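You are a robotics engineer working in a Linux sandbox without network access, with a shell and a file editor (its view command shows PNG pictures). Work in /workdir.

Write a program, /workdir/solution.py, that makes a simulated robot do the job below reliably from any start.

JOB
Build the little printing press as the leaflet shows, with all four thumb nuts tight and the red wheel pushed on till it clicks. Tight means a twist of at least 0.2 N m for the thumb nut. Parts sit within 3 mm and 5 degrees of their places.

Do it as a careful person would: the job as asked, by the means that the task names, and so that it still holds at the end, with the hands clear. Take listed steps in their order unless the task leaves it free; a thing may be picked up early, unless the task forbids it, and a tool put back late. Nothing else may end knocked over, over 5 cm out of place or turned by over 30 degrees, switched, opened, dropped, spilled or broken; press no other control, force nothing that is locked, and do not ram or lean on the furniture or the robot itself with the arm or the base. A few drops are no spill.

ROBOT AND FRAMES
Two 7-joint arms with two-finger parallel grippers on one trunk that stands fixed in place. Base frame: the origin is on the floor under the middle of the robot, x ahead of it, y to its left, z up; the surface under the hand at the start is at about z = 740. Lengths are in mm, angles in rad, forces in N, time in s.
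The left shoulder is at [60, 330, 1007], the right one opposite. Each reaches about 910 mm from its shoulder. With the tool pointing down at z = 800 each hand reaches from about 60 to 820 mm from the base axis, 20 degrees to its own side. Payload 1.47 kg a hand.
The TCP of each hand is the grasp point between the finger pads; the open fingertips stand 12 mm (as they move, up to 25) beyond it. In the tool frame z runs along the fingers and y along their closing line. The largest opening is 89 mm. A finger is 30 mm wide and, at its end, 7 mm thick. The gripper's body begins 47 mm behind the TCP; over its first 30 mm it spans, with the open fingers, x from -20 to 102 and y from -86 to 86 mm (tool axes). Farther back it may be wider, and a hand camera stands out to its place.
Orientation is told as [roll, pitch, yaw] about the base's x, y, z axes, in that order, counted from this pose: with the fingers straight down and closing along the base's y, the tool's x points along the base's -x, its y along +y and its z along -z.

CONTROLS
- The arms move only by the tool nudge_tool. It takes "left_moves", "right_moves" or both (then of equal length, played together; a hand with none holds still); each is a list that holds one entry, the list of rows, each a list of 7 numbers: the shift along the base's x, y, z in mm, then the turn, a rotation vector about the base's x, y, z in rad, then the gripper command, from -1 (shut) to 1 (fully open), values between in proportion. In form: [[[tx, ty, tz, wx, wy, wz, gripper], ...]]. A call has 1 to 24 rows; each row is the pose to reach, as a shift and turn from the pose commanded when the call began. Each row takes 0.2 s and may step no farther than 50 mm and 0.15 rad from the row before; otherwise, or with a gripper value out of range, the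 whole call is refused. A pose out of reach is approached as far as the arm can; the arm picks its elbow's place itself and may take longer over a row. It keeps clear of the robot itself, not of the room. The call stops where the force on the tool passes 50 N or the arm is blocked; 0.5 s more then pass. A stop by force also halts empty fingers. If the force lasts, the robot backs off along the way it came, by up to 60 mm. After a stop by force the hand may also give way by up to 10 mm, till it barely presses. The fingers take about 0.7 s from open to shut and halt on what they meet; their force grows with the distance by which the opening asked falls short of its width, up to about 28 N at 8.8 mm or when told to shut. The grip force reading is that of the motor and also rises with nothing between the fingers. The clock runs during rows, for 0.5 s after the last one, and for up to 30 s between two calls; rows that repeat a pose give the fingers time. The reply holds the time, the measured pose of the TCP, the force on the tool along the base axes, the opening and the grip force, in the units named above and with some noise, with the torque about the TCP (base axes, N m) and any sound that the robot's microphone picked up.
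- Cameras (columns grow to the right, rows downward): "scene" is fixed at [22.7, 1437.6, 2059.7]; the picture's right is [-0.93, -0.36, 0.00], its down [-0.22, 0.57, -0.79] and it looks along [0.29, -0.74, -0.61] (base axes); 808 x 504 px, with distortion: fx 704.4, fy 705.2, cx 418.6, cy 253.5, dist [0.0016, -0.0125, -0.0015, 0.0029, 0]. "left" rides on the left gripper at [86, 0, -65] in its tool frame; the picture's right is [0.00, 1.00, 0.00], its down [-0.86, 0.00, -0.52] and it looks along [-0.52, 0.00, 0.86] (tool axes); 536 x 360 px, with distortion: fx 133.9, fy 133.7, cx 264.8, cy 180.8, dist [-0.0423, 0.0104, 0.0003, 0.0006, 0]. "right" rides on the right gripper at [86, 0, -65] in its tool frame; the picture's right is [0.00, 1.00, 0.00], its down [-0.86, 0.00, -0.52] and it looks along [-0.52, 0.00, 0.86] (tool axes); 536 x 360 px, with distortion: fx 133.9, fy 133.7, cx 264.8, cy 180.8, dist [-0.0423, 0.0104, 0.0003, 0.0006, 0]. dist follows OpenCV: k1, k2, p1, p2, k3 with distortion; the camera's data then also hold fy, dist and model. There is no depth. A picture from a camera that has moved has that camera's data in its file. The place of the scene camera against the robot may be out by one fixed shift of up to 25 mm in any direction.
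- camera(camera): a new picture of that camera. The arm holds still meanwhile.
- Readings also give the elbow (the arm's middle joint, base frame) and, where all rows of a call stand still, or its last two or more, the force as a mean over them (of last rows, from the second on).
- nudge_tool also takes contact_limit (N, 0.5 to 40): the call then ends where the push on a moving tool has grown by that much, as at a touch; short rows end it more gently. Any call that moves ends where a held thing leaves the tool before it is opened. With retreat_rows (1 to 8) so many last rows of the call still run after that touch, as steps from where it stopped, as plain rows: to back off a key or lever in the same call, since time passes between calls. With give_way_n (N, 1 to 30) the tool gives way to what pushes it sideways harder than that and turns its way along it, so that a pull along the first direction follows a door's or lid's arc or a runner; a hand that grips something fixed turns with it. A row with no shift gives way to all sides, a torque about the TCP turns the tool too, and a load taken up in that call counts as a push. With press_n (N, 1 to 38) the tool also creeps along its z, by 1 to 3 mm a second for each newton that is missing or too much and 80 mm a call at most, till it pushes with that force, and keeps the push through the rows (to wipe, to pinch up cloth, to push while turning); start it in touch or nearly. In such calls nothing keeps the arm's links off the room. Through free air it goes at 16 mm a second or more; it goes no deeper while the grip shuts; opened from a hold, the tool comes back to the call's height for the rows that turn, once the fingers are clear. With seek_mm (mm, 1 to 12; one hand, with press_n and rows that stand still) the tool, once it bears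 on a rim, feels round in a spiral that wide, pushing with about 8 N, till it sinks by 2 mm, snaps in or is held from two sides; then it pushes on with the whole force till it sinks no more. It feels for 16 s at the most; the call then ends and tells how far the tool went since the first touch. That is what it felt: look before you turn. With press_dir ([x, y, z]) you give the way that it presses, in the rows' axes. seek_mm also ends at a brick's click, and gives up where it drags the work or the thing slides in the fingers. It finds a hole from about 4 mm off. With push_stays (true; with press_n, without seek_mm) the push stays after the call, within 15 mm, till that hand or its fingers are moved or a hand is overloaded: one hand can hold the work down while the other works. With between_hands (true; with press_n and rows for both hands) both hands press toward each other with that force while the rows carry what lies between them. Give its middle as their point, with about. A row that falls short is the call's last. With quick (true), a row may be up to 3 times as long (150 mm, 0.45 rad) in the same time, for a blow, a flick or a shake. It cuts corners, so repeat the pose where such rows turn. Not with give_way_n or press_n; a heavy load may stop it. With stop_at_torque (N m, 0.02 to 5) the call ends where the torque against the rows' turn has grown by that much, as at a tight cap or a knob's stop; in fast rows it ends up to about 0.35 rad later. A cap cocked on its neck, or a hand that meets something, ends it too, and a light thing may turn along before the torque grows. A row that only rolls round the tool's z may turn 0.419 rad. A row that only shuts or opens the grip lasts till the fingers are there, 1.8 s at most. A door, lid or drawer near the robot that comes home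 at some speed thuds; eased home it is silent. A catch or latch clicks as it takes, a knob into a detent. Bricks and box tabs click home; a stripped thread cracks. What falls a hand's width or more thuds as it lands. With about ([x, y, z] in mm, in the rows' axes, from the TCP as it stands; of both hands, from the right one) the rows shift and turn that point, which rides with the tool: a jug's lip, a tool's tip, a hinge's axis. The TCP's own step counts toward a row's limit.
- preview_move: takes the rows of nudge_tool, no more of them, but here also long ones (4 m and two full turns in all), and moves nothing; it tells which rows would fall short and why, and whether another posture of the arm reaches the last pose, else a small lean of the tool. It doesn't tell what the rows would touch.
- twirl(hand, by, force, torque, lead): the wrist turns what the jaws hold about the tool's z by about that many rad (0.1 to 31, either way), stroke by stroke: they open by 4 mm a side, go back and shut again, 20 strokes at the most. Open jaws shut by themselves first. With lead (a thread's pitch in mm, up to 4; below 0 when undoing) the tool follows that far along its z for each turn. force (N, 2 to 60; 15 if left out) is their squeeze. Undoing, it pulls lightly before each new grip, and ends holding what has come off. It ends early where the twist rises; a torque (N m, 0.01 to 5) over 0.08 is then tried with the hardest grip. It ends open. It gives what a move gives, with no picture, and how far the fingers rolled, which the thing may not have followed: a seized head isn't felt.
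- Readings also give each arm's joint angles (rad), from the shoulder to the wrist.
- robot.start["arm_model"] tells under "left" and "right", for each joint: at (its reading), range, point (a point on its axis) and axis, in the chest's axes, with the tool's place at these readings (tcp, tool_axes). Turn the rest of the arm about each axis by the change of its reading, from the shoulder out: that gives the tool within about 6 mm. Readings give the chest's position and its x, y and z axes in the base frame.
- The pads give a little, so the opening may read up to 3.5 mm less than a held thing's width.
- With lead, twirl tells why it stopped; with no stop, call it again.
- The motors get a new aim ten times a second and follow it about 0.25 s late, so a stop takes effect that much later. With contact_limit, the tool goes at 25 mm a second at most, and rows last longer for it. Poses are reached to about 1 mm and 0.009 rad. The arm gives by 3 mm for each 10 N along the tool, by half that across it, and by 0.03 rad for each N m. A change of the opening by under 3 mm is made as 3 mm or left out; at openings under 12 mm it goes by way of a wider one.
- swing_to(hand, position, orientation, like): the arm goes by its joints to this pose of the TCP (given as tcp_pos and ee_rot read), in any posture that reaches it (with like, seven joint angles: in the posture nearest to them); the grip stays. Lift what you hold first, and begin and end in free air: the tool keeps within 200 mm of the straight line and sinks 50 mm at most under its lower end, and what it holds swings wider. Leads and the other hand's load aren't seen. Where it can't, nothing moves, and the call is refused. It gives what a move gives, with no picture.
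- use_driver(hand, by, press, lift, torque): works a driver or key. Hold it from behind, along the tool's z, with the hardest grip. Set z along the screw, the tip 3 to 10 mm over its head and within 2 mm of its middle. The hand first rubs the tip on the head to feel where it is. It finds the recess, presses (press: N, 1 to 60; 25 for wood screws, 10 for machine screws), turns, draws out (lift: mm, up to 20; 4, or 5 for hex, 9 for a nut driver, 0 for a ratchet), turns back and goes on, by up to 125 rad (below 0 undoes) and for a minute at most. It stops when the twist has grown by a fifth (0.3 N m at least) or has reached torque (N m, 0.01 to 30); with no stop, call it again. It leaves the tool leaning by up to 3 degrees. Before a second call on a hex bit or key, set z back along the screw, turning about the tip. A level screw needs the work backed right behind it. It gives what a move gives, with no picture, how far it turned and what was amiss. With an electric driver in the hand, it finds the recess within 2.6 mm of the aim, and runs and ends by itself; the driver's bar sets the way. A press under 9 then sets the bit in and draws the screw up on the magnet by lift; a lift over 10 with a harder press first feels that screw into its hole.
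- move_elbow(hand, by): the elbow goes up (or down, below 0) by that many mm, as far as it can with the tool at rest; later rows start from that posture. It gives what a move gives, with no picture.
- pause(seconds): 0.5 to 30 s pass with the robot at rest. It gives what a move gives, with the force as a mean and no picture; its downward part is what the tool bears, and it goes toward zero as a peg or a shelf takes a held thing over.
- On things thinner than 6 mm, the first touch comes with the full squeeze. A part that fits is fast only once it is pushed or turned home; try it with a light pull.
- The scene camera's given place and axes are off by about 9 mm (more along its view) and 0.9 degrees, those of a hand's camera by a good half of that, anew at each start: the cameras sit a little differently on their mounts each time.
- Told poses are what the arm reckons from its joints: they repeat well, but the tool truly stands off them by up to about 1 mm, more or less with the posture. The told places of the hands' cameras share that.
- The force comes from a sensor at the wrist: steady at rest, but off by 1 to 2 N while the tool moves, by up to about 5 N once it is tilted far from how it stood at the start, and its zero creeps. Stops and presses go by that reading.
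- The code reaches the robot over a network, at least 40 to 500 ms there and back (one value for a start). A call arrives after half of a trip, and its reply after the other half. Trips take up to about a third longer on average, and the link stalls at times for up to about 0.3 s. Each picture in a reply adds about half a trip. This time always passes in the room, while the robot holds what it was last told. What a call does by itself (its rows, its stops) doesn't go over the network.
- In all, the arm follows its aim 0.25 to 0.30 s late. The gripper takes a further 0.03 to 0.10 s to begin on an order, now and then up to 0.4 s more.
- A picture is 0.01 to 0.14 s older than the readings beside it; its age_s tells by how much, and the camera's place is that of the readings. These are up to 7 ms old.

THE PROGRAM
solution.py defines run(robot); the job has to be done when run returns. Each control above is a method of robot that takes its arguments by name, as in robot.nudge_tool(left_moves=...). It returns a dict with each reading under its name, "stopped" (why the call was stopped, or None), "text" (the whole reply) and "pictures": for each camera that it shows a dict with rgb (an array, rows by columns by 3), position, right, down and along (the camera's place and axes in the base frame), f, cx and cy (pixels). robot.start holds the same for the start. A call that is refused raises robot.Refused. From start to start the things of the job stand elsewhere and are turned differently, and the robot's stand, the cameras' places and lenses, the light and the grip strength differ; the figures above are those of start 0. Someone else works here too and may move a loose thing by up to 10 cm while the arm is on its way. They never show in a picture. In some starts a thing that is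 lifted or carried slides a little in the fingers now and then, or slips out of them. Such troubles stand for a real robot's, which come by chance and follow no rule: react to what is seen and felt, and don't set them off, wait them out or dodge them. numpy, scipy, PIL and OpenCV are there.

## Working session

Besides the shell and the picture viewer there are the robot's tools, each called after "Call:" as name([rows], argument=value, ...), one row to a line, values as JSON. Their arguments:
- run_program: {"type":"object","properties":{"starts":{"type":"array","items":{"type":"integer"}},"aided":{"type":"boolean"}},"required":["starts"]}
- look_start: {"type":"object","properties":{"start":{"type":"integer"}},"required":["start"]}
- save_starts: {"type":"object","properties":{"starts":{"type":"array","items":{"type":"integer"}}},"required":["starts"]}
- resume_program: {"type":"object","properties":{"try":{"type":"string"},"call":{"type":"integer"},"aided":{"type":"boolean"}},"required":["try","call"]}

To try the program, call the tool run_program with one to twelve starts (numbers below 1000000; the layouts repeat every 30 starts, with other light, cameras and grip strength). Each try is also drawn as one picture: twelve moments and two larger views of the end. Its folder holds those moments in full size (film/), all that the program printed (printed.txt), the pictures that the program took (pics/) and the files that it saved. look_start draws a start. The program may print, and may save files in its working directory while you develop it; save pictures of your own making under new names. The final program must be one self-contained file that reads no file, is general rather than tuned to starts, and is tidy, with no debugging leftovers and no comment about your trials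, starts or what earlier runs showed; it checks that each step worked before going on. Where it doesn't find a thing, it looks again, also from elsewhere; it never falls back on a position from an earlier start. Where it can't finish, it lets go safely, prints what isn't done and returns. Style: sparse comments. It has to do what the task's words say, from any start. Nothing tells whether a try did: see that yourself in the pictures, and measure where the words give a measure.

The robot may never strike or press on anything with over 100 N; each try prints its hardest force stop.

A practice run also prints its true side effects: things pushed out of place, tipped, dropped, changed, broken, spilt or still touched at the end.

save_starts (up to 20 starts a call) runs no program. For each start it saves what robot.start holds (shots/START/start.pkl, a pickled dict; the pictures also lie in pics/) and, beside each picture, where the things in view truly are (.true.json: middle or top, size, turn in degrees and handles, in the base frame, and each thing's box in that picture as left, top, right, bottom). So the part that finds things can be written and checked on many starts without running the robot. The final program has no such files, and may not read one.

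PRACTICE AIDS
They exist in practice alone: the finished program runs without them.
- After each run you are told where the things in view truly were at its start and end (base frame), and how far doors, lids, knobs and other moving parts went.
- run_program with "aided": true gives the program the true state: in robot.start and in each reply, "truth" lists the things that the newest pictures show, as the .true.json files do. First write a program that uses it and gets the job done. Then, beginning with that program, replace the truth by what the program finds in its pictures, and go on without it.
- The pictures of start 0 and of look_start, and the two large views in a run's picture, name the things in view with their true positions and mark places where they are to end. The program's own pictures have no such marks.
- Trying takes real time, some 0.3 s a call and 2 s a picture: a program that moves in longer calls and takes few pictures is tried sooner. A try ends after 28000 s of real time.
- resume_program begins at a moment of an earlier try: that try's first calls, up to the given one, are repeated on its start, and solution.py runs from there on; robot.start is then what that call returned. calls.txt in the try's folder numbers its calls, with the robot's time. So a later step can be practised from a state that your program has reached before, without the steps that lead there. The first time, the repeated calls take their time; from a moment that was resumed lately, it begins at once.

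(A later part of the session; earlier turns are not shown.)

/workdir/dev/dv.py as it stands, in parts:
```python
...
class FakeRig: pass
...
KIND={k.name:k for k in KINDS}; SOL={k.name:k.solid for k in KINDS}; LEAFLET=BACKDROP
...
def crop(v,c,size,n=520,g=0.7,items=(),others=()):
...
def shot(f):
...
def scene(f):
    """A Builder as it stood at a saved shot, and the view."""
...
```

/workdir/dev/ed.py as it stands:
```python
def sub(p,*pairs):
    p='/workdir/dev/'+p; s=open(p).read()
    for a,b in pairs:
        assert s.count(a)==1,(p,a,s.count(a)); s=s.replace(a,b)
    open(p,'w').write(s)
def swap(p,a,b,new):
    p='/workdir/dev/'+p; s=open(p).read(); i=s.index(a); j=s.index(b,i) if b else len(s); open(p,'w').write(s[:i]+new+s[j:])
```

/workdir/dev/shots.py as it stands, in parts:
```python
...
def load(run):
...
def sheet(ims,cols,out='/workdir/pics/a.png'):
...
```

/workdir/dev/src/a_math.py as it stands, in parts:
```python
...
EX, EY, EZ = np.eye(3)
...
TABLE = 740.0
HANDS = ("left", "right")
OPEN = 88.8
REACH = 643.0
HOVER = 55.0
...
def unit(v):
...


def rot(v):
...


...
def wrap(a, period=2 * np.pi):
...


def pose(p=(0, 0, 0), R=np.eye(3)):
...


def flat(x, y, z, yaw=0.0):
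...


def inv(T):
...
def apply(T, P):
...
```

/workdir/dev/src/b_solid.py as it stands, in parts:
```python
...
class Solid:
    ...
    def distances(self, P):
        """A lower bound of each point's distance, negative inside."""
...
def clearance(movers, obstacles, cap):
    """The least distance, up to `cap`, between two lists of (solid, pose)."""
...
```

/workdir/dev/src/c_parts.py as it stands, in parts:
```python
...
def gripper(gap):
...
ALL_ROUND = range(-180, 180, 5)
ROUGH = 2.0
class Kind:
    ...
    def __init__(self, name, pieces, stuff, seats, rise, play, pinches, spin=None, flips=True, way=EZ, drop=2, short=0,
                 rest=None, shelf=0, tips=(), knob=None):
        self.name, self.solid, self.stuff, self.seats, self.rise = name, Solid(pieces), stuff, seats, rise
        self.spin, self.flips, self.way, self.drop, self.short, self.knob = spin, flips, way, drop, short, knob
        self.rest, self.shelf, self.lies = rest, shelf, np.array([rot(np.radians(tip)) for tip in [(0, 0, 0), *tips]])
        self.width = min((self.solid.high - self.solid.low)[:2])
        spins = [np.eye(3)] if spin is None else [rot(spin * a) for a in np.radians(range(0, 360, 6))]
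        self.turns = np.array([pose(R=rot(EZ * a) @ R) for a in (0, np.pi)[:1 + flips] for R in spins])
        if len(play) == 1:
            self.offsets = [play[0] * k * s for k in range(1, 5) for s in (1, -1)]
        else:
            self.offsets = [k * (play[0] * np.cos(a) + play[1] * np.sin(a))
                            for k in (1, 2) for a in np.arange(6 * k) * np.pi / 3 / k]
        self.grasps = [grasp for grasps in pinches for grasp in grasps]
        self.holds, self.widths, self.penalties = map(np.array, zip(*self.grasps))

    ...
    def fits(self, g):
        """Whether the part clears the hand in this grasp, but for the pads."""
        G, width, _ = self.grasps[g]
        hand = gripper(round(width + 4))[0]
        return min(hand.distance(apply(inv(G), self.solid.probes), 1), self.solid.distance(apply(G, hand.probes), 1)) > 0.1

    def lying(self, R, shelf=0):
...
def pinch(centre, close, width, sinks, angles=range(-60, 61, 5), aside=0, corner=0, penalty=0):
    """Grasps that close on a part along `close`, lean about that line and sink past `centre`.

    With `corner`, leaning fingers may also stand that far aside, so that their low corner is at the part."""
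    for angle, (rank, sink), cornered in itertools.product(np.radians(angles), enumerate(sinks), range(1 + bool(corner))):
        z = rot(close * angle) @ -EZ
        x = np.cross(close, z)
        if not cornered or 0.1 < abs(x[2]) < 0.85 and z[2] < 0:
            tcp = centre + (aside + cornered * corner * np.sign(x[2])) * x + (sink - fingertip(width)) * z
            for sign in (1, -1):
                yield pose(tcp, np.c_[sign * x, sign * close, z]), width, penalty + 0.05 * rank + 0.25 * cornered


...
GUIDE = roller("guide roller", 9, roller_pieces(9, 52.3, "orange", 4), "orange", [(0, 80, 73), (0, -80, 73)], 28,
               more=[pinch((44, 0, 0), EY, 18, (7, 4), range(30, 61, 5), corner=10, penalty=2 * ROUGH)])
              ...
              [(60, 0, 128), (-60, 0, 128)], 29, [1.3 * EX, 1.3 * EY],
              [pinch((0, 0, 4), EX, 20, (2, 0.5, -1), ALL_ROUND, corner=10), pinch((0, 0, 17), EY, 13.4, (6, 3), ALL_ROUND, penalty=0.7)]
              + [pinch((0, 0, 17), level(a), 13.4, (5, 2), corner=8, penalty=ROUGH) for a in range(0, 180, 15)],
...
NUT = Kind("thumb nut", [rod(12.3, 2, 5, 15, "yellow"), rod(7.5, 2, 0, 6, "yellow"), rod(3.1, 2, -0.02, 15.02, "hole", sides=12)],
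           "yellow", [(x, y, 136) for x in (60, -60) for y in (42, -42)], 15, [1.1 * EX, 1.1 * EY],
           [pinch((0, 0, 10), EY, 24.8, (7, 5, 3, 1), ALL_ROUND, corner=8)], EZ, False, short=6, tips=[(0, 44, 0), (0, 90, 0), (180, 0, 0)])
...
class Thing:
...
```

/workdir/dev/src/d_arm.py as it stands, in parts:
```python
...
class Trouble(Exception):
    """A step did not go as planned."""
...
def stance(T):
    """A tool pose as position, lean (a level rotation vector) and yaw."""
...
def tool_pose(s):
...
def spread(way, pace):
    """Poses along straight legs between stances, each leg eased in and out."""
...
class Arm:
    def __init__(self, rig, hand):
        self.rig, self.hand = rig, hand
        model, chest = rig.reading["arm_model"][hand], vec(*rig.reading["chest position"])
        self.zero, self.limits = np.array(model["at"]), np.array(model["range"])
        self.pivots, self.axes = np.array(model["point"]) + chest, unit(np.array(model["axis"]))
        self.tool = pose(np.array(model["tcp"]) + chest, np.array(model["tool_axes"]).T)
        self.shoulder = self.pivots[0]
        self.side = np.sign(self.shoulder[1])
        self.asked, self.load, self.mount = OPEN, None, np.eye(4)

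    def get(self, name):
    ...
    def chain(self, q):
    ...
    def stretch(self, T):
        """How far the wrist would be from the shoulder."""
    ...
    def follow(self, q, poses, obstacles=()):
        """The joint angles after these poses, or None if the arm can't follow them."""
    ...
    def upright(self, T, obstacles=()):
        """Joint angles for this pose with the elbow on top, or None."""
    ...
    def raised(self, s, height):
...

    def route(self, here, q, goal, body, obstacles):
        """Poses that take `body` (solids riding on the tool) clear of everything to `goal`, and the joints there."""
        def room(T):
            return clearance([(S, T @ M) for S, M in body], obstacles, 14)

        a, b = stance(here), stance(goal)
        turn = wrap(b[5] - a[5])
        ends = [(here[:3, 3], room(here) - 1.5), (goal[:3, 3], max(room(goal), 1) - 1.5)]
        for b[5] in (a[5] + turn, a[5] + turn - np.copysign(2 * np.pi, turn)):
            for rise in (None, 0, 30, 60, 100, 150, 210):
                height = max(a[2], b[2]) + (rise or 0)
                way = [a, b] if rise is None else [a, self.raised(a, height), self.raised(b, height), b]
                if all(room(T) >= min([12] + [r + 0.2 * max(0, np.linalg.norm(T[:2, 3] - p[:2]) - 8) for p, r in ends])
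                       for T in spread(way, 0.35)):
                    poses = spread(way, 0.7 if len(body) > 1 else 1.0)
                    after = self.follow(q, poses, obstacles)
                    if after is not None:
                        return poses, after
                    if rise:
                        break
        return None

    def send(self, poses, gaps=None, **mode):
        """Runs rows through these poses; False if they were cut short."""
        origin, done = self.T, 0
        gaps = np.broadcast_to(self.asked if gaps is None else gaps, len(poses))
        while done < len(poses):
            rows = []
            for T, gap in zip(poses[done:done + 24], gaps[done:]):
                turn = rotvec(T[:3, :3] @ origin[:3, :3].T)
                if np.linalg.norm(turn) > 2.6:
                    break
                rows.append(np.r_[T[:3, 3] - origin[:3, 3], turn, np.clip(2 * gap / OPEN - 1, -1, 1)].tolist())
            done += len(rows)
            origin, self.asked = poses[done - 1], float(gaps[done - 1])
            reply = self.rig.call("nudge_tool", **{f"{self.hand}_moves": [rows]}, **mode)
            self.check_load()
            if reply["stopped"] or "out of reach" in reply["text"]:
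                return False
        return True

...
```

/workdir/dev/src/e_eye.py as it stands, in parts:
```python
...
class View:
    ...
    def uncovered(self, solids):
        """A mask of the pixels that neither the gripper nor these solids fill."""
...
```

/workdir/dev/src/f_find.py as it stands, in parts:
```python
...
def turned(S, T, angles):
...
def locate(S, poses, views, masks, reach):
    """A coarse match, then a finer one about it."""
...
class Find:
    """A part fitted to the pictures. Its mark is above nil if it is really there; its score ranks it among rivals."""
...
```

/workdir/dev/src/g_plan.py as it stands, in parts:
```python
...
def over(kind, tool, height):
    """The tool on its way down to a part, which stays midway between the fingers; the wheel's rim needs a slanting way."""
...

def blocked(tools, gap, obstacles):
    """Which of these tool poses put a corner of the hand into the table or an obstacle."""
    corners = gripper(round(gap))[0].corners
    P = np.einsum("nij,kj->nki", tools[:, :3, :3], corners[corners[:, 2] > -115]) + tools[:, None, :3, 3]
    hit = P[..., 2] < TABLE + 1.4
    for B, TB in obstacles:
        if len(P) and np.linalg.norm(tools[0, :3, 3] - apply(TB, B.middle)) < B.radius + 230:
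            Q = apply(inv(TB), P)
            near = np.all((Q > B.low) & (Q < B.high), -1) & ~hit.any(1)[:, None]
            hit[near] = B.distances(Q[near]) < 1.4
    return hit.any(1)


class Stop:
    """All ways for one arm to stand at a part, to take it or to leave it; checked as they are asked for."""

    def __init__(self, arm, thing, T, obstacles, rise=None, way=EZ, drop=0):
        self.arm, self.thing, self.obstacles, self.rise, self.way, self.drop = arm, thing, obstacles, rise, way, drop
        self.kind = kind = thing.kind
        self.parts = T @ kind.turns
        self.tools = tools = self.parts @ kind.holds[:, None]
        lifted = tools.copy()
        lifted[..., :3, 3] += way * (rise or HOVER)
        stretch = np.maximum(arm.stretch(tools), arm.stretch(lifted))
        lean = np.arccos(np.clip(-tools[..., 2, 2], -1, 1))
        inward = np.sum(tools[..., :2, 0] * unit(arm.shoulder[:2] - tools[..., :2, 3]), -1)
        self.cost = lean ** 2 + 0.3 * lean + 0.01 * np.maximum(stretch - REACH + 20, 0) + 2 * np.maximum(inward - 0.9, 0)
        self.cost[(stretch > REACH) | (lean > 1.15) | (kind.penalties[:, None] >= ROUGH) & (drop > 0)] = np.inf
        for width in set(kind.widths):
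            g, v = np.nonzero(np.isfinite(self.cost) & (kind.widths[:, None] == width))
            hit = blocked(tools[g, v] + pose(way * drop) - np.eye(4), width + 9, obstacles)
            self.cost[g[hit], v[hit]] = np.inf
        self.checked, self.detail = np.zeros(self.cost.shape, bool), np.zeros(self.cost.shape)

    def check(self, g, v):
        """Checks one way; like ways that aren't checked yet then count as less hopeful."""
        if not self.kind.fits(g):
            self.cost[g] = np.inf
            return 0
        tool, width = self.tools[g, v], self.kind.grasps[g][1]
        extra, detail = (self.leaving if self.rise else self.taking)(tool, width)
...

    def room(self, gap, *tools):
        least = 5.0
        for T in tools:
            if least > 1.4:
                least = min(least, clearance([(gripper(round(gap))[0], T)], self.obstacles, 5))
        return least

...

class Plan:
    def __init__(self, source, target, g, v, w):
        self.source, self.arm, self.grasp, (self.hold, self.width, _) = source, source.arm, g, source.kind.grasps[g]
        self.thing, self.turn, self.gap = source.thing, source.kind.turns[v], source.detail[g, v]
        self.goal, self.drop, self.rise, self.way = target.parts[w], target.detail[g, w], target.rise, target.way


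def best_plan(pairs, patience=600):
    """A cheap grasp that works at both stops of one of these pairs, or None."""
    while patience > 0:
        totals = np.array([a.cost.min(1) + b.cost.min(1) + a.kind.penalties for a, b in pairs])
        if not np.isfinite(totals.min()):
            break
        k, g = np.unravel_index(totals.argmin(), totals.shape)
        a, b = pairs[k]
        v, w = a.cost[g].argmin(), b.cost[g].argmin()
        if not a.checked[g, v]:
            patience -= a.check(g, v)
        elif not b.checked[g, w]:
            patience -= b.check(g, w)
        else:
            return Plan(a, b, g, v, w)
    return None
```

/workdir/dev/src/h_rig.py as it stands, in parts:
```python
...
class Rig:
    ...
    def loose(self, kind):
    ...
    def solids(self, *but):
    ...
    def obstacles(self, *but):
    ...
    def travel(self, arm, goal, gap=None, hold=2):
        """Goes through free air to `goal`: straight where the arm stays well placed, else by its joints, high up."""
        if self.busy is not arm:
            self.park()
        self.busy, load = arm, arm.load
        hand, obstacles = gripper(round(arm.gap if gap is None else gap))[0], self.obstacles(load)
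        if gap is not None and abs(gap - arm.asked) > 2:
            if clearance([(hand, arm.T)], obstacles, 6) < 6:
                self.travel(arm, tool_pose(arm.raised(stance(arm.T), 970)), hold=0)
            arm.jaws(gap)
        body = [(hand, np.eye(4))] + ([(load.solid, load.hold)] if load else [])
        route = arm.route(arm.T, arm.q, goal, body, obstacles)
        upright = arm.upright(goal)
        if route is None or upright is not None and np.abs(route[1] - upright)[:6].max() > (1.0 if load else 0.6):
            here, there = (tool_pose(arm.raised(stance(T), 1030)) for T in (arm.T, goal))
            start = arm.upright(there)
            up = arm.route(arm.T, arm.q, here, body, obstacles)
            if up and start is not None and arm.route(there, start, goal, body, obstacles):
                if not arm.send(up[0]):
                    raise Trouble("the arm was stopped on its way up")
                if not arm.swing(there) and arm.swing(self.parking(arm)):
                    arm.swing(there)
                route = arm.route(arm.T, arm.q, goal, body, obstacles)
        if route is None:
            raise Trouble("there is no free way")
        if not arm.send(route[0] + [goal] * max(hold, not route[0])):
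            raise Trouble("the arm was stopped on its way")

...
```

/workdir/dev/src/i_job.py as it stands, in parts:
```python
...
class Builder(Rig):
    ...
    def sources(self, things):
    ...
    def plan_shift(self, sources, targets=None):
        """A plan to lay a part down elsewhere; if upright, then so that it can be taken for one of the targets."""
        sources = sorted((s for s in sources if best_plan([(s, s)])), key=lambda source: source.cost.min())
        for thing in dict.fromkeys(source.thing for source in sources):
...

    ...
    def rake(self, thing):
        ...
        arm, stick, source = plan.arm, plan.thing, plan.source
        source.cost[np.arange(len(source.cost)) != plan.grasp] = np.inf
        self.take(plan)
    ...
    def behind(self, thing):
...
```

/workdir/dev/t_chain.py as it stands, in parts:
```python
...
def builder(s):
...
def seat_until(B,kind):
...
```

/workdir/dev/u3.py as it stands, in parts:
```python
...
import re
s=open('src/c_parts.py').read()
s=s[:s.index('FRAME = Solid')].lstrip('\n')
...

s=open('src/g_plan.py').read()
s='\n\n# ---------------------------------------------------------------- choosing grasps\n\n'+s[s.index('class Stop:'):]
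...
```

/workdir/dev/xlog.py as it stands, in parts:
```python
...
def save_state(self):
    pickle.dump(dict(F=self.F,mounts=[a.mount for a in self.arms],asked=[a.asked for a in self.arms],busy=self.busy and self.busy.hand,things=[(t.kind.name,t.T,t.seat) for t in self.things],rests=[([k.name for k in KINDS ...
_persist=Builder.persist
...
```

```bash
cd /workdir/dev; cat ../runs/021_start30/log.txt | cut -c1-200 | head -60
```

```text
   0      0 survey
   1      3   swing left
   2      6   swing right
  16     34   swing left
  27     53   F [649.38 -99.17 739.94] -0.05 16 things []
  27     53 shift
  27     53 rake thumb nut@[ 747. -139.  747.]
  27     53   take <right guide roller@[613. 311. 757.] w18 gap28 d0 [ 11. -38.  16.]->[  0. -35. 171.]>
  31     87     examine 0.42 [-4.4 -1.7 -0.2 -0.  -0.  -0. ] truth-est [4.9 1.3 0.4]
  33     92     creep [-0.2 -0.8 -0. ] [-0.1  0.1  0.2] 
  35     96     held gap 18.0 truth-est [ 4.9  1.3 29.4]
  39    110   load 0.28 [ 0.8 -0.1  0.2 -0.   0.2 -0. ] truth-est [ 1.4  0.2 -3.6]
  41    116   creep [-0.4 -0.5  1.1] [ 0.1 -0.2  2. ] 
  42    120   creep [-0.5  0.5 -0.5] [-0.3  0.5 -1.5] 
  44    123   forget thumb nut@[ 758. -160.  747.]
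  44    123   !! Trouble the thumb nut is not where it was
  44    123 put_back right
  44    123   set_down right
  48    138     load 0.28 [ 1.6  0.1  0.4 -0.   0.1 -0. ] truth-est [6.9 0.7 2.5]
  50    142     creep [ 0.3 -0.2  1.8] [0.5 0.8 2.5] 
  52    146 search_near [ 758. -160.]
  59    161   near [ 758. -160.] ['bronze bearing@[ 804. -234.  750.] lie0 truth-est [0.9 0.1 0.4]', 'thumb nut@[ 745. -163.  748.] lie0 truth-est [ 0.6 -0.7 -0.5]'] missing []
  59    161 shift
  59    161 rake thumb nut@[ 745. -163.  748.]
  59    161   take <right guide roller@[608. 309. 757.] w18 gap28 d0 [ 11. -39.  16.]->[-13. -30. 156.]>
  63    178     examine 0.48 [ 5.2  1.3 -0.3 -0.   0.  -0.3] truth-est [1.3 0.4 0.3]
  63    178     !! Trouble the guide roller lies otherwise
  63    178 shift
  63    178 rake thumb nut@[ 745. -163.  748.]
  63    178   take <right guide roller@[626. 263. 757.] w18 gap28 d0 [  14.  -48. -164.]->[ -9. -22. -25.]>
  66    198     examine 0.27 [-1.3 -1.   0.1  0.  -0.   0.7] truth-est [1.  0.7 0. ]
  68    203     creep [ 0.6 -0.  -0.1] [ 0.1  0.1 -0.2] 
  70    206     held gap 18.0 truth-est [ 1.   0.7 28. ]
  73    218   load 0.73 [ 0.9  0.4  0.1 -0.1  0.1  0.1] truth-est [ 1.6 -0.7 -0.2]
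  75    224   creep [-0.2 -0.2 -0.2] [ 0.   0.2 -0.1] 
  76    228   creep [ 0.  -0.2 -0.1] [-0.1  0.   0.2] 
  78    230   examine 0.42 [-3.6 -9.3 -0.  -0.   0.  -0.1] truth-est [ 0.9 -0.7 -0.5]
  78    230   put_back right
  78    230     set_down right
  81    243       load 0.72 [-0.8 -0.5  0.3 -0.  -0.4  0. ] truth-est [ 1.7  0.2 -0.3]
  83    248       creep [0.5 0.4 3.9] [0.  0.  0.9] STOP
  85    252 shift
  85    252   take <right thumb nut@[ 750. -195.  748.] w24.8 gap49 d0 [ -0.   0. 166.]->[ 0. -0.  0.]>
  86    256     !! Trouble there is no free way
  86    256 shift
  86    256   take <right thumb nut@[ 750. -195.  748.] w24.8 gap49 d0 [ -0.   0. 166.]->[ 0. -0.  0.]>
  86    256     !! Trouble there is no free way
  86    256 shift
  86    256   take <right thumb nut@[ 750. -195.  748.] w24.8 gap49 d0 [ -0.   0. 166.]->[ 0. -0.  0.]>
  86    256     !! Trouble there is no free way
  86    256 shift
  86    256   take <right thumb nut@[ 750. -195.  748.] w24.8 gap49 d0 [ -0.   0. 166.]->[ 0. -0.  0.]>
  86    256     !! Trouble there is no free way
  86    256 shift
  86    256   take <right thumb nut@[ 750. -195.  748.] w24.8 gap49 d0 [ -0.   0. 166.]->[ 0. -0.  0.]>
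  86    256     !! Trouble there is no free way
  86    256 shift
  86    256   take <right thumb nut@[ 750. -195.  748.] w24.8 gap49 d0 [ -0.   0. 166.]->[ 0. -0.  0.]>
  86    256     !! Trouble there is no free way
  86    256 shift
```

```bash
cd /workdir/dev; python summ.py 021_start42 | cut -c1-170 | head -40; echo; grep -n "mount top" -A50 ../runs/021_start42/log.txt | cut -c1-160
```

```text
== 021_start42 1194   1890 end; cpu 56
  27 : F [ 700.29 -100.82  739.98] -0.09 16 things []
  27 : shift
  46 mount bronze bearing 0: gauge [-0.7 -0.3 -3.8] 0.47 2.7 truth-est [-0.3  0.9  0. ]
  46 mount bronze bearing 1: shift
  82 mount drive roller 0: examine 0.08 [ 0.   0.5 -0.5  0.  -0.  -0. ] truth-est [-0.5  0.6  0.3]
  104 mount guide roller 0: load 0.65 [-0.2  0.4  3.1  0.   1.2  0.2] truth-est [-0.5  0.2  1.4]
  136 mount bed 0: load 0.64 [-1.4  0.1  5.9  1.8 -0.1 -0.1] truth-est [0.1 0.7 0.5]
  149 mount bed 0: gauge [-1.5 -1.4  0.8] 0.63 2.5 truth-est [-1.3  0.8  3. ]
  250 mount white bearing 0: !! Trouble the white bearing does not go in
  250 mount white bearing 0: put_back right
  253 mount white bearing 0: load 0.72 [-1.7 -0.8  1.3  0.1 -4.1 -0.1] truth-est [-1.3  1.7  1.4]
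  257 mount white bearing 0: 30 stops
  335 mount white bearing 0: !! Trouble the white bearing does not go in
  335 mount white bearing 0: put_back right
  338 mount white bearing 0: load 0.65 [-0.6 -0.6 -0.3  0.  -0.3 -0. ] truth-est [-0.9  2.1  1.6]
  342 mount white bearing 0: 30 stops
  420 mount white bearing 0: !! Trouble the white bearing does not go in
  420 mount white bearing 0: put_back right
  423 mount white bearing 0: load 0.71 [-1.4 -1.   0.8  0.2 -4.2  0.1] truth-est [-0.7  1.2  0.6]
  427 mount white bearing 0: 30 stops
  437 mount white bearing 0: load 0.61 [-1.5  0.3  3.8 -0.2 -1.5  0.1] truth-est [-0.3  1.  -0.1]
  507 mount white bearing 0: !! Trouble the white bearing does not go in
  507 mount white bearing 0: put_back right
  510 mount white bearing 0: load 0.59 [-1.6 -0.5  5.9  0.3 -0.3 -0. ] truth-est [-0.6  1.2  1.2]
  514 mount white bearing 0: 31 stops
  598 mount white bearing 0: !! Trouble the white bearing does not go in
  598 mount white bearing 0: put_back right
  600 mount white bearing 0: .. nudge_tool stop= stopped in row 11 (right hand): the held thing left the tool; the commanded pose is now the measured one heard= thud  [('
  600 mount white bearing 0: !! Trouble the white bearing slipped
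  600 mount white bearing 0: forget white bearing@[ 677. -272.  888.]
  607 mount white bearing 0: near [ 677. -272.] ['white bearing@[ 635. -262.  753.] lie0 truth-est [-0.3  1.8  0. ]'] missing []
  607 mount white bearing 0: 32 stops
  639 mount white bearing 0: load 0.41 [-2.2  0.2  1.1 -0.1 -4.5 -0.1] truth-est [0.2 1.3 1.5]
  681 mount white bearing 0: !! Trouble the white bearing does not go in
  681 mount white bearing 0: put_back right
  684 mount white bearing 0: load 0.47 [-0.4 -0.4 -0.4  0.   0.1 -0. ] truth-est [-0.3  2.   1.6]
  688 mount white bearing 0: 28 stops
  765 mount white bearing 0: !! Trouble the white bearing does not go in
  765 mount white bearing 0: put_back right

84: 149    304 mount top roller 0
85- 149    304   take <left top roller@[706. 185. 768.] w40 gap64 d0 [   8.  -13. -147.]->[ -12.  -15. -178.]>
86- 151    311     swing right
87- 155    319     swing left
88- 157    321     examine 0.46 [ 0.5  1.3 -0.8 -0.   0.1 -0.1] truth-est [-1.6 -0.3  0.3]
89- 159    326     creep [0.1 0.1 0.5] [-0.4 -0.1  0.1] 
90- 161    330     held gap 40.2 truth-est [-1.6 -0.3 27.3]
91- 161    330   set_in <left top roller@[707. 186. 768.] w40 gap64 d0 [   8.  -13. -147.]->[ -12.  -15. -178.]> 0
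92- 163    335     load 0.52 [ 0.3  0.5 -0.3  0.   0.1 -0. ] truth-est [-1.3  1.3 -0. ]
93- 163    335     frame [ 1.2  0.  -0.1]
94- 166    342     creep [ 0.8 -0.3  4.8] [ 0.4 -0.1  2.2] STOP
95- 168    345     creep [0.6 0.4 3.1] [ 0.2 -0.3  0.3] STOP
96- 171    348 frame [ 0.7  0.  -0.1]
97- 171    348 gauge [ 1.3  0.5 -0.6] 0.54 2.8 truth-est [1.7 0.8 0. ]
98- 171    348 mount white bearing 0
99- 171    348   take <right white bearing@[ 679. -274.  753.] w30 gap54 d19 [  7.   8. -41.]->[ -0. -10. 180.]>
100- 175    358     examine 0.43 [-0.2  0.3  0.1  0.   0.  -2. ] truth-est [-0.5  0.4 -0. ]
101- 177    363     creep [ 0.2 -0.6  0.2] [ 0.1 -0.1 -0.1] 
102- 179    366     held gap 30.0 truth-est [-0.5  0.4 28. ]
103- 179    366   set_in <right white bearing@[ 679. -273.  753.] w30 gap54 d19 [  7.   7. -43.]->[ -0. -10. 180.]> 0
104- 182    376     load 0.61 [-0.4  0.2  0.1  0.  -0.2 -0. ] truth-est [ 0.2  0.3 -0. ]
105- 182    376     frame [-0.   0.2  0. ]
106- 185    380     creep [0.4 0.1 9. ] [0.3 0.1 0.8] STOP
107- 187    383     creep [-0.5  0.3  6.9] [-0.2  0.3  0.6] STOP
108- 189    386     creep [0.1 0.4 7.5] [ 0.2 -0.6  1.1] STOP
109- 191    388     creep [0.5 0.  8.8] [0.1 0.3 0.7] STOP
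110- 193    391     creep [ 0.  -0.1  8.9] [0.  0.  0.6] STOP
111- 195    394     creep [0.8 0.5 8.8] [ 0.  -0.2  0.7] STOP
112- 197    397     creep [-0.2 -0.3  9.1] [0.2 0.1 0.3] STOP
113- 199    399     creep [-0.2  0.1  8.9] [ 0.1 -0.2  0.2] STOP
114- 201    402     creep [ 0.4 -0.1  8.7] [0.  0.4 0.8] STOP
115- 204    405     load 0.58 [-0.3  0.7 -0.  -0.  -0.2  0. ] truth-est [0.3 1.2 0.4]
116- 204    405     frame [ 0.2 -0.3 -0. ]
117- 207    410     creep [-0.6  0.2  7.1] [-0.2  0.   0.8] STOP
118- 209    412     creep [-0.4  0.1  8.6] [ 0.8 -0.7  1.6] STOP
119- 211    415     creep [0.7 0.1 9.1] [-0.2 -0.3  0.8] STOP
120- 213    418     creep [0.4 0.1 6.9] [0.1 0.3 0.8] STOP
121- 215    420     creep [-0.   0.5  8.8] [-0.2 -0.1  0.6] STOP
122- 217    423     creep [ 0.5 -0.   6.9] [ 0.5 -0.1  0.7] STOP
123- 219    426     creep [-1.9  0.1  7.4] [ 0.7 -0.6  0.2] STOP
124- 221    428     creep [ 1.1 -0.3  8.8] [-0.2  0.3  0.9] STOP
125- 223    431     creep [ 0.6 -0.   8.9] [ 0.  -0.1  1.1] STOP
126- 225    434     creep [-0.1 -0.   8.7] [-0.3 -0.1  0.7] STOP
127- 227    437     creep [ 0.1 -0.   8.7] [ 0.  -0.4  0.6] STOP
128- 230    439     load 0.59 [-0.5 -0.4 -0.1  0.  -0.2 -0. ] truth-est [0.2 0.7 0.2]
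129- 230    439     frame [0.  0.1 0.1]
130- 233    444     creep [ 0.2 -0.   8.7] [-0.5  0.   0.5] STOP
131- 235    447     creep [-0.  -0.2  8.7] [-0.3  0.   0.6] STOP
132- 237    450     creep [0.1 0.1 8.7] [ 0.  -0.3  0.8] STOP
133- 239    452     creep [ 0.3 -0.   8.6] [0.2 0.1 0.4] STOP
134- 241    455     creep [0.1 0.4 7.8] [ 1.4  0.  -0.3] STOP
```

```bash
cd /workdir/dev; cat > /tmp/e.py <<'EOF'
import sys; sys.path.insert(0,'/workdir/dev')
from ed import *
sub('xlog.py',("pickle.dump(dict(F=self.F,mounts=","pickle.dump(dict(reading={k:v for k,v in self.reading.items() if k!='pictures'},F=self.F,mounts="))
EOF
python /tmp/e.py
cat >> dv.py <<'EOF'
def state(f,reading=None):
    d=pickle.load(open(sorted(glob.glob(f'/workdir/runs/{f}*'))[0],'rb')); bot=FakeRig(); bot.start=d.get('reading',reading); bot.Refused=KeyError; B=Builder(bot); B.F=d['F']
    for n,T,seat in d['things']: t=Thing(KIND[n],T); t.seat=seat; B.things.append(t)
    B.rests=[(KIND[n].rest,T) for n,T in d['rests']]; B.slots=[(KIND[n],T) for n,T in d['slots']]; B.open=[(KIND[n],s) for n,s in d['open']]
    for a,m,g in zip(B.arms,d['mounts'],d['asked']): a.mount=m; a.asked=g
    B.busy=d['busy'] and B.arms[HANDS.index(d['busy'])]
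    return B
EOF
ls ../runs/021_start30 | tr '\n' ' '; tail -8 ../runs/021_start30/calls.txt | cut -c1-300
cat > t_a.py <<'EOF'
from dv import *
v=shot('021_start30/shot_0081'); B=state('021_start30/state_0089',v.d)
plan=B.plan_shift(B.sources([t for t in B.things if B.behind(t)])); arm=plan.arm; t=plan.thing
goal=over(t.kind,t.T@plan.turn@plan.hold,HOVER); print(stance(goal),arm.stretch(goal))
there=tool_pose(arm.raised(stance(goal),1030)); print(stance(there)); q=arm.upright(there); print(q,arm.upright(goal),arm.limits.T)
body=[(gripper(49)[0],np.eye(4))]; ob=B.obstacles()
for T in spread([stance(there),stance(goal)],0.5):
    q2=arm.follow(q,[T],ob) if q is not None else None
    print(stance(T),clearance([(body[0][0],T)],ob,30),arm.stretch(T),q2)
EOF
export OMP_NUM_THREADS=1 OPENBLAS_NUM_THREADS=1; python t_a.py
```

```text
calls.txt film film.png log.txt pics printed.txt shot_0004_left_survey.pkl shot_0006_left_survey.pkl shot_0008_left_survey.pkl shot_0010_left_survey.pkl shot_0012_left_survey.pkl shot_0014_left_survey.pkl shot_0019_right_survey.pkl shot_0021_right_survey.pkl shot_0023_right_survey.pkl shot_0025_right_survey.pkl shot_0027_right_survey.pkl shot_0031_right_take.pkl shot_0039_right_rake.pkl shot_0044_right_rake.pkl shot_0048_right_set_down.pkl shot_0055_right_search_near.pkl shot_0057_right_search_near.pkl shot_0059_right_search_near.pkl shot_0063_right_take.pkl shot_0066_right_take.pkl shot_0073_right_rake.pkl shot_0078_right_rake.pkl shot_0081_right_set_down.pkl solution.py state_0027.pkl state_0086.pkl 82 244.8 s nudge_tool
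83 248.0 s nudge_tool
84 249.3 s nudge_tool
85 251.5 s nudge_tool
86 256.1 s nudge_tool
87 288.1 s nudge_tool
88 292.6 s swing_to
89 293.7 s nudge_toolTraceback (most recent call last):
  File "/workdir/dev/t_a.py", line 2, in <module>
    v=shot('021_start30/shot_0081'); B=state('021_start30/state_0089',v.d)
                                       ~~~~~^^^^^^^^^^^^^^^^^^^^^^^^^^^^^^
  File "/workdir/dev/dv.py", line 50, in state
    d=pickle.load(open(sorted(glob.glob(f'/workdir/runs/{f}*'))[0],'rb')); bot=FakeRig(); bot.start=d.get('reading',reading); bot.Refused=KeyError; B=Builder(bot); B.F=d['F']
                       ~~~~~~~~~~~~~~~~~~~~~~~~~~~~~~~~~~~~~~~~^^^
IndexError: list index out of range
```

```bash
cd /workdir/dev; export OMP_NUM_THREADS=1 OPENBLAS_NUM_THREADS=1; sed -i 's/state_0089/state_0086/' t_a.py; python t_a.py
```

```text
[ 750.08 -195.32  823.01   -0.      0.      2.89] 630.2352617260633
[ 705.91 -203.93 1030.     -0.      0.      2.89]
[0.19 0.8  0.   0.7  0.   1.65 0.45] [0.19 1.03 0.   0.88 0.   1.23 0.45] [[-3.05 -2.02 -3.05 -0.05 -3.05 -1.66 -3.05]
 [ 3.05  2.06  3.05  3.16  3.05  3.11  3.05]]
[ 708.37 -203.45 1018.5    -0.      0.      2.89] 30 639.1509633488873 [0.19 0.79 0.   0.75 0.   1.6  0.45]
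[ 713.27 -202.5   995.5    -0.      0.      2.89] 30 634.8448421877432 [0.19 0.79 0.   0.82 0.   1.54 0.45]
[ 718.18 -201.54  972.5    -0.      0.      2.89] 30 631.3872532675297 [0.19 0.8  0.   0.87 0.   1.48 0.45]
[ 723.09 -200.58  949.5    -0.      0.      2.89] 30 628.7921944162599 [0.19 0.82 0.   0.9  0.   1.43 0.45]
[ 728.   -199.62  926.51   -0.      0.      2.89] 21.189693449300243 627.0703741707792 [0.19 0.84 0.   0.92 0.   1.38 0.45]
[ 732.9  -198.67  903.51   -0.      0.      2.89] 12.745096458638756 626.2289954963052 [0.19 0.87 0.   0.93 0.   1.33 0.45]
[ 737.81 -197.71  880.51   -0.      0.      2.89] 15.360778008620557 626.2716069499776 [0.19 0.91 0.   0.93 0.   1.3  0.45]
[ 742.72 -196.75  857.51   -0.      0.      2.89] 11.226161047319039 627.1980283585623 [0.19 0.96 0.   0.92 0.   1.27 0.45]
[ 747.63 -195.8   834.51   -0.      0.      2.89] 12.56818890505349 629.0043546079744 [0.19 1.01 0.   0.9  0.   1.24 0.45]
[ 750.08 -195.32  823.01   -0.      0.      2.89] 13.777653477698408 630.2352617260633 [0.19 1.03 0.   0.88 0.   1.23 0.45]
```

```bash
cd /workdir/dev; export OMP_NUM_THREADS=1 OPENBLAS_NUM_THREADS=1; cat > t_a.py <<'EOF'
from dv import *
ims=[]
for f in ('021_start30/shot_0031','021_start30/shot_0063'):
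    B,a,v=scene(f); t=min(B.loose(GUIDE),key=lambda t:np.linalg.norm(t.middle-a.T[:3,3])); S=t.solid; others=B.solids(t)
    rough=locate(S,turned(S,t.T,np.radians(range(-24,25,12))),[v],[v.uncovered(others)],16)
    for T in (t.T,rough):
        f_=Find(GUIDE,T,[v],others,0.3); print(T[:3,3],f_.T[:3,3],f_.support,f_.colour,f_.pixels)
        ims.append(crop(v,t.middle,190,600,items=[(S,f_.T)],others=others))
sheet(ims,2,'/workdir/pics/a.png') if 0 else cv2.imwrite('/workdir/pics/a.png',np.vstack([np.hstack(ims[:2]),np.hstack(ims[2:])])[...,::-1])
EOF
python t_a.py
```

```text
[612.59 311.36 756.88] [608.15 309.68 756.65] 0.6245547037836924 2.3044715901529442 763.8892812186891
[612.59 311.36 756.88] [608.15 309.68 756.65] 0.6245547037836924 2.3044715901529442 763.8892812186891
[608.5  309.31 757.  ] [609.87 309.55 756.72] 0.6819223987361126 2.1585403078847523 718.3240026026066
[614.38 311.27 757.  ] [613.69 310.6  756.71] 0.6770546271444721 2.3176124354001826 677.8014100546442
```

View /workdir/pics/a.png

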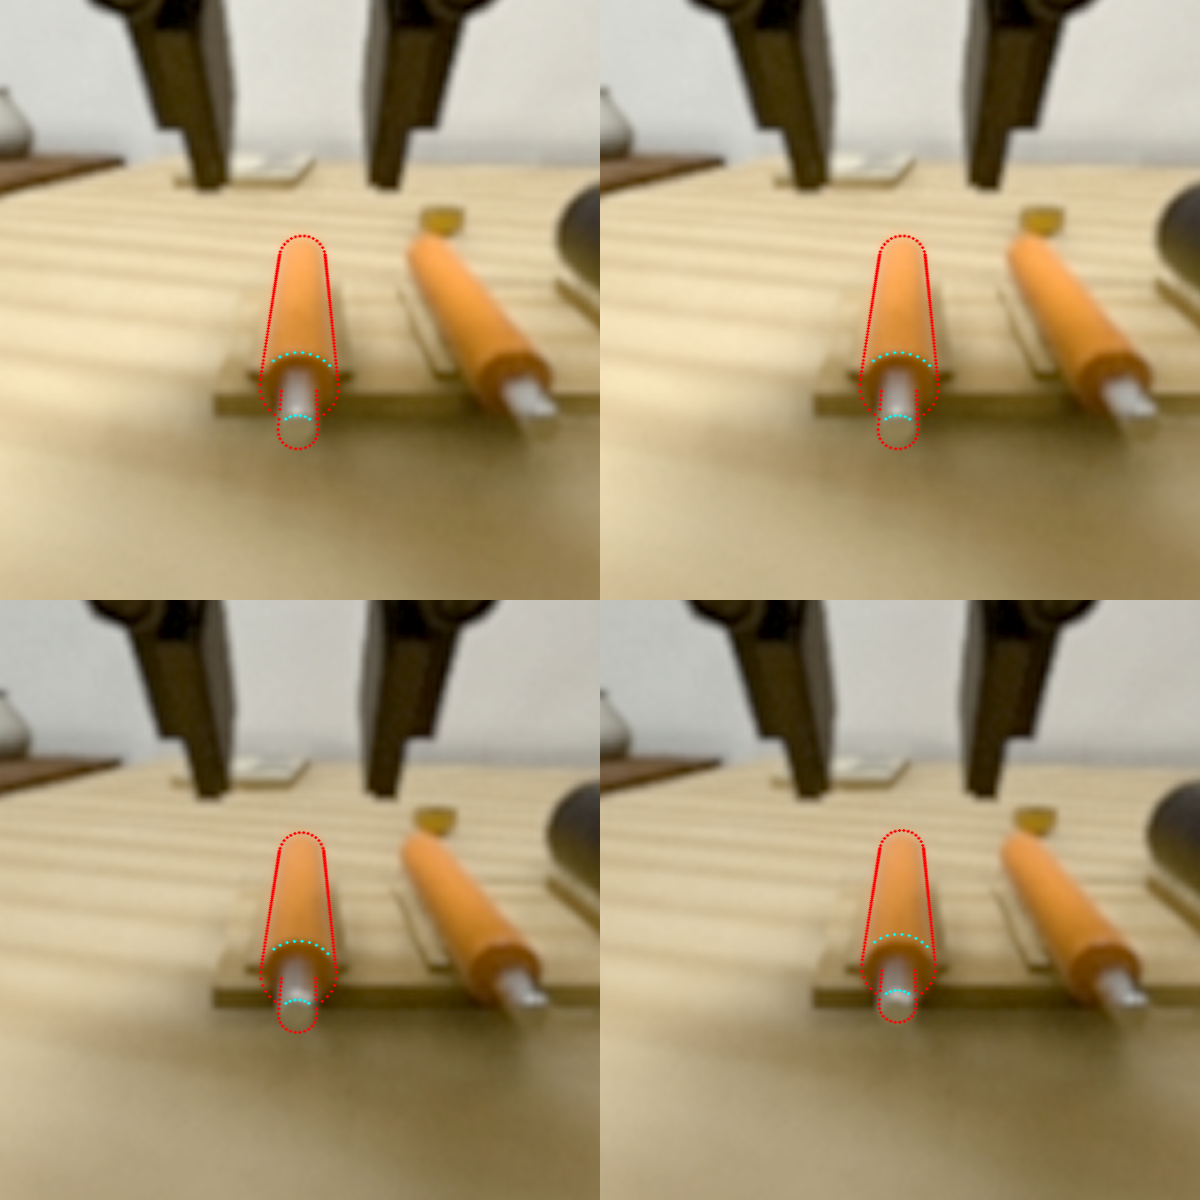

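```bash
cd /workdir/dev; cat > /tmp/e.py <<'EOF'
import sys; sys.path.insert(0,'/workdir/dev')
from ed import *
swap('src/g_plan.py','def blocked(','    def room(self, gap','''def blocked(tools, gap, obstacles):
    """Which of these tool poses put a corner of the hand into the table or an obstacle."""
    corners = gripper(round(gap))[0].corners
    corners = np.c_[corners, np.ones(len(corners))][corners[:, 2] > -115].T
    hit = (tools[:, 2] @ corners).min(1) < TABLE + 1.4
    for B, TB in obstacles:
        if not hit.all() and np.linalg.norm(tools[0, :3, 3] - apply(TB, B.middle)) < B.radius + 230:
            free = np.nonzero(~hit)[0]
            Q = ((inv(TB) @ tools[free])[:, :3] @ corners).transpose(0, 2, 1)
            near = np.all((Q > B.low) & (Q < B.high), -1)
            hit[free[np.nonzero(near)[0][B.distances(Q[near]) < 1.4]]] = True
    return hit


def alike(tools, T, angle):
    """How nearly these tool poses are turned like T, from 0 to 1."""
    return np.exp(-(np.abs(tools[:, :3, :3] - T[:3, :3]).max((1, 2)) / angle) ** 2)


class Stop:
    """All ways for one arm to stand at a part, to take it or to leave it; checked as they are asked for."""

    def __init__(self, arm, thing, T, obstacles, rise=None, way=EZ, drop=0):
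        self.arm, self.thing, self.obstacles, self.rise, self.way, self.drop = arm, thing, obstacles, rise, way, drop
        self.kind = kind = thing.kind
        self.parts = T @ kind.turns
        lean = np.arccos(np.clip(-kind.holds[:, :3, 2] @ self.parts[:, 2, :3].T, -1, 1))
        g, v = np.nonzero((lean < 1.15) & ((kind.penalties[:, None] < ROUGH) | (drop == 0)))
        tools, lean = self.parts[v] @ kind.holds[g], lean[g, v]
        stretch = np.maximum(arm.stretch(tools), arm.stretch(tools + pose(way * (rise or HOVER)) - np.eye(4)))
        inward = np.sum(tools[:, :2, 0] * unit(arm.shoulder[:2] - tools[:, :2, 3]), -1)
        cost = lean ** 2 + 0.3 * lean + 0.01 * np.maximum(stretch - REACH + 20, 0) + 2 * np.maximum(inward - 0.9, 0)
        for failed in arm.shunned:
            cost += 0.6 * alike(tools, failed, 0.4) * (np.linalg.norm(tools[:, :2, 3] - failed[:2, 3], axis=1) < 70)
        good = stretch <= REACH
        for width in set(kind.widths):
            i = good & (kind.widths[g] == width)
            good[i] = ~blocked(tools[i] + pose(way * drop) - np.eye(4), width + 9, obstacles)
        self.grasps, self.turns, self.tools, self.cost = g[good], v[good], tools[good], cost[good]
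        self.checked, self.detail = np.zeros(len(self.cost), bool), np.zeros(len(self.cost))

    def least(self):
        """For each grasp, the cost of its cheapest way."""
        least = np.full(len(self.kind.holds), np.inf)
        np.minimum.at(least, self.grasps, self.cost)
        return least

    def cheapest(self, grasp):
        return np.where(self.grasps == grasp, self.cost, np.inf).argmin()

    def check(self, i):
        """Checks one way; like ways that aren't checked yet then count as less hopeful."""
        grasp, tool = self.grasps[i], self.tools[i]
        if not self.kind.fits(grasp):
            self.cost[self.grasps == grasp] = np.inf
            return 0
        extra, detail = (self.leaving if self.rise else self.taking)(tool, self.kind.widths[grasp])
        same = ~self.checked & (np.abs(self.tools - tool).max((1, 2)) < 1e-3)
        self.cost[same] += extra
        self.checked[same], self.detail[same] = True, detail
        self.cost[~self.checked] += 0.002 + 0.3 * min(extra, 0.3) * alike(self.tools[~self.checked], tool, 0.2)
        return 1

''')
swap('src/g_plan.py','class Plan:',None,'''class Plan:
    def __init__(self, source, target, i, j):
        self.source, self.arm, self.thing, self.grasp = source, source.arm, source.thing, source.grasps[i]
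        self.hold, self.width = source.kind.holds[self.grasp], source.kind.widths[self.grasp]
        self.turn, self.gap = source.kind.turns[source.turns[i]], source.detail[i]
        self.goal, self.drop, self.rise, self.way = target.parts[target.turns[j]], target.detail[j], target.rise, target.way


def best_plan(pairs, patience=600):
    """A cheap grasp that works at both stops of one of these pairs, or None."""
    least = {stop: stop.least() for pair in pairs for stop in pair}
    while patience > 0 and pairs:
        totals = np.array([least[a] + least[b] + a.kind.penalties for a, b in pairs])
        if not np.isfinite(totals.min()):
            break
        k, grasp = np.unravel_index(totals.argmin(), totals.shape)
        a, b = pairs[k]
        i, j = a.cheapest(grasp), b.cheapest(grasp)
        if a.checked[i] and b.checked[j]:
            return Plan(a, b, i, j)
        stop, i = (b, j) if a.checked[i] else (a, i)
        patience -= stop.check(i)
        least[stop] = stop.least()
    return None
''')
sub('src/d_arm.py',("self.asked, self.load, self.mount = OPEN, None, np.eye(4)","self.asked, self.load, self.mount, self.shunned = OPEN, None, np.eye(4), []"))
swap('src/d_arm.py','    def route(','    def send(','''    def climb(self, s, height):
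        """Stances from s up to this height, as straight up as the arm's reach allows."""
        way = [self.raised(s, h) for h in np.linspace(s[2], height, 9)]
        straight = sum(np.all(w[:2] == s[:2]) for w in way)
        return [s] + [way[k] for k in sorted({max(straight - 1, 0), min(straight + 2, 8), 8})]

    def route(self, here, q, goal, body, obstacles):
        """Poses that take `body` (solids riding on the tool) clear of everything to `goal`, and the joints there."""
        def room(T):
            return clearance([(S, T @ M) for S, M in body], obstacles, 14)

        a, b = stance(here), stance(goal)
        turn = wrap(b[5] - a[5])
        ends = [(here[:3, 3], room(here) - 1.5), (goal[:3, 3], max(room(goal), 1) - 1.5)]
        yaws = (a[5] + turn, a[5] + turn - np.copysign(2 * np.pi, turn))
        for (margin, slope, pace), b[5] in itertools.product([(12, 0.2, 1.0), (5, 0.05, 0.5)], yaws):
            for rise in (None, 0, 30, 60, 100, 150, 210):
                height = max(a[2], b[2]) + (rise or 0)
                way = [a, b] if rise is None else self.climb(a, height) + self.climb(b, height)[::-1]
                if all(room(T) >= min([margin] + [r + slope * max(0, np.linalg.norm(T[:2, 3] - p[:2]) - 8) for p, r in ends])
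                       for T in spread(way, 0.35 * pace)):
                    poses = spread(way, pace * (0.7 if len(body) > 1 else 1.0))
                    after = self.follow(q, poses, obstacles)
                    if after is not None:
                        return poses, after
                    if rise:
                        break
        return None

''')
sub('src/h_rig.py',('''        if route is None:
            raise Trouble("there is no free way")
        if not arm.send(route[0] + [goal] * max(hold, not route[0])):
            raise Trouble("the arm was stopped on its way")''','''        if route is None or not arm.send(route[0] + [goal] * max(hold, not route[0])):
            arm.shunned.append(goal)
            raise Trouble("the arm was stopped on its way" if route else "there is no free way")'''))
sub('src/c_parts.py',('''        self.grasps = [grasp for grasps in pinches for grasp in grasps]
        self.holds, self.widths, self.penalties = map(np.array, zip(*self.grasps))''','''        self.holds, self.widths, self.penalties = map(np.array, zip(*itertools.chain(*pinches)))'''),
('''        G, width, _ = self.grasps[g]
        hand = gripper(round(width + 4))[0]''','''        G, hand = self.holds[g], gripper(round(self.widths[g] + 4))[0]'''),
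("pinch((0, 0, 17), EY, 13.4, (6, 3), ALL_ROUND, penalty=0.7)]","""pinch((0, 0, 17), EY, 13.4, (6, 3), penalty=0.7),
               pinch((0, 0, 20), EY, 13.4, (5, 3, 1.5), range(-110, 111, 5), corner=5, penalty=ROUGH),
               pinch((0, 26, 4), EZ, 8, (8, 5), (-90, 90), penalty=2 * ROUGH, start=EY)]"""))
sub('src/i_job.py',("source.cost[np.arange(len(source.cost)) != plan.grasp] = np.inf","source.cost[source.grasps != plan.grasp] = np.inf"),
("key=lambda source: source.cost.min())","key=lambda source: source.least().min())"))
sub('src/c_parts.py',(""",
               pinch((0, 26, 4), EZ, 8, (8, 5), (-90, 90), penalty=2 * ROUGH, start=EY)]""",""",
               pinch((0, 26, 4), EZ, 8, (8, 5), ALL_ROUND, penalty=2 * ROUGH)]"""),
("        z = rot(close * angle) @ -EZ\n","        z = rot(close * angle) @ (EX if close[2] else -EZ)\n"))
EOF
python /tmp/e.py; cat > t_a.py <<'EOF'
from t_chain import *
B=builder(3); seat_until(B,NUT); t=B.loose(NUT)[0]; t.T=flat(430,0,0,0.3)@NUT.lying(NUT.lies[3]); print(t.middle,len(NUT.holds))
t0=time.time(); S=B.sources([t]); print(time.time()-t0,[len(s.cost) for s in S])
def ang(g): z=NUT.holds[g][:3,2]; return round(np.degrees(np.arctan2(-z[0],-z[2])))
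for s in S: print(sorted({ang(g) for g in set(s.grasps) if NUT.fits(g)}))
for q in range(4):
    T=flat(430,0,0,q*np.pi/2)@NUT.lying(NUT.lies[2]); s=Stop(S[0].arm,t,T,B.obstacles(t),20); print(sorted({ang(g) for g in set(s.grasps) if NUT.fits(g)}))
    t0=time.time(); p=best_plan([(S[0],s)],150); print(p,time.time()-t0, len(set(s.grasps)&set(S[0].grasps)))
EOF
export OMP_NUM_THREADS=1 OPENBLAS_NUM_THREADS=1; python t_a.py
```

```text
[430.     0.   747.52] 736
0.0296173095703125 [720, 720]
[-180, -175, -170, 170, 175]
[-180, -175, -170, 170, 175]
[-130, -125, -120, -115, -110, -105, -100, -95, -90, -85, -80, -75, -70, -65, -60, -55, -50, 50, 55, 60, 65, 70, 75, 80, 85, 90, 95, 100, 105, 110, 115, 120, 125, 130]
None 8.0108642578125e-05 0
[-130, -125, -120, -115, -110, -105, -100, -95, -90, -85, -80, -75, -70, -65, -60, -55, -50, 50, 55, 60, 65, 70, 75, 80, 85, 90, 95, 100, 105, 110, 115, 120, 125, 130]
None 4.2438507080078125e-05 0
[-130, -125, -120, -115, -110, -105, -100, -95, -90, -85, -80, -75, -70, -65, -60, -55, -50, 50, 55, 60, 65, 70, 75, 80, 85, 90, 95, 100, 105, 110, 115, 120, 125, 130]
None 4.124641418457031e-05 0
[-130, -125, -120, -115, -110, -105, -100, -95, -90, -85, -80, -75, -70, -65, -60, -55, -50, 50, 55, 60, 65, 70, 75, 80, 85, 90, 95, 100, 105, 110, 115, 120, 125, 130]
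None 3.981590270996094e-05 0
```

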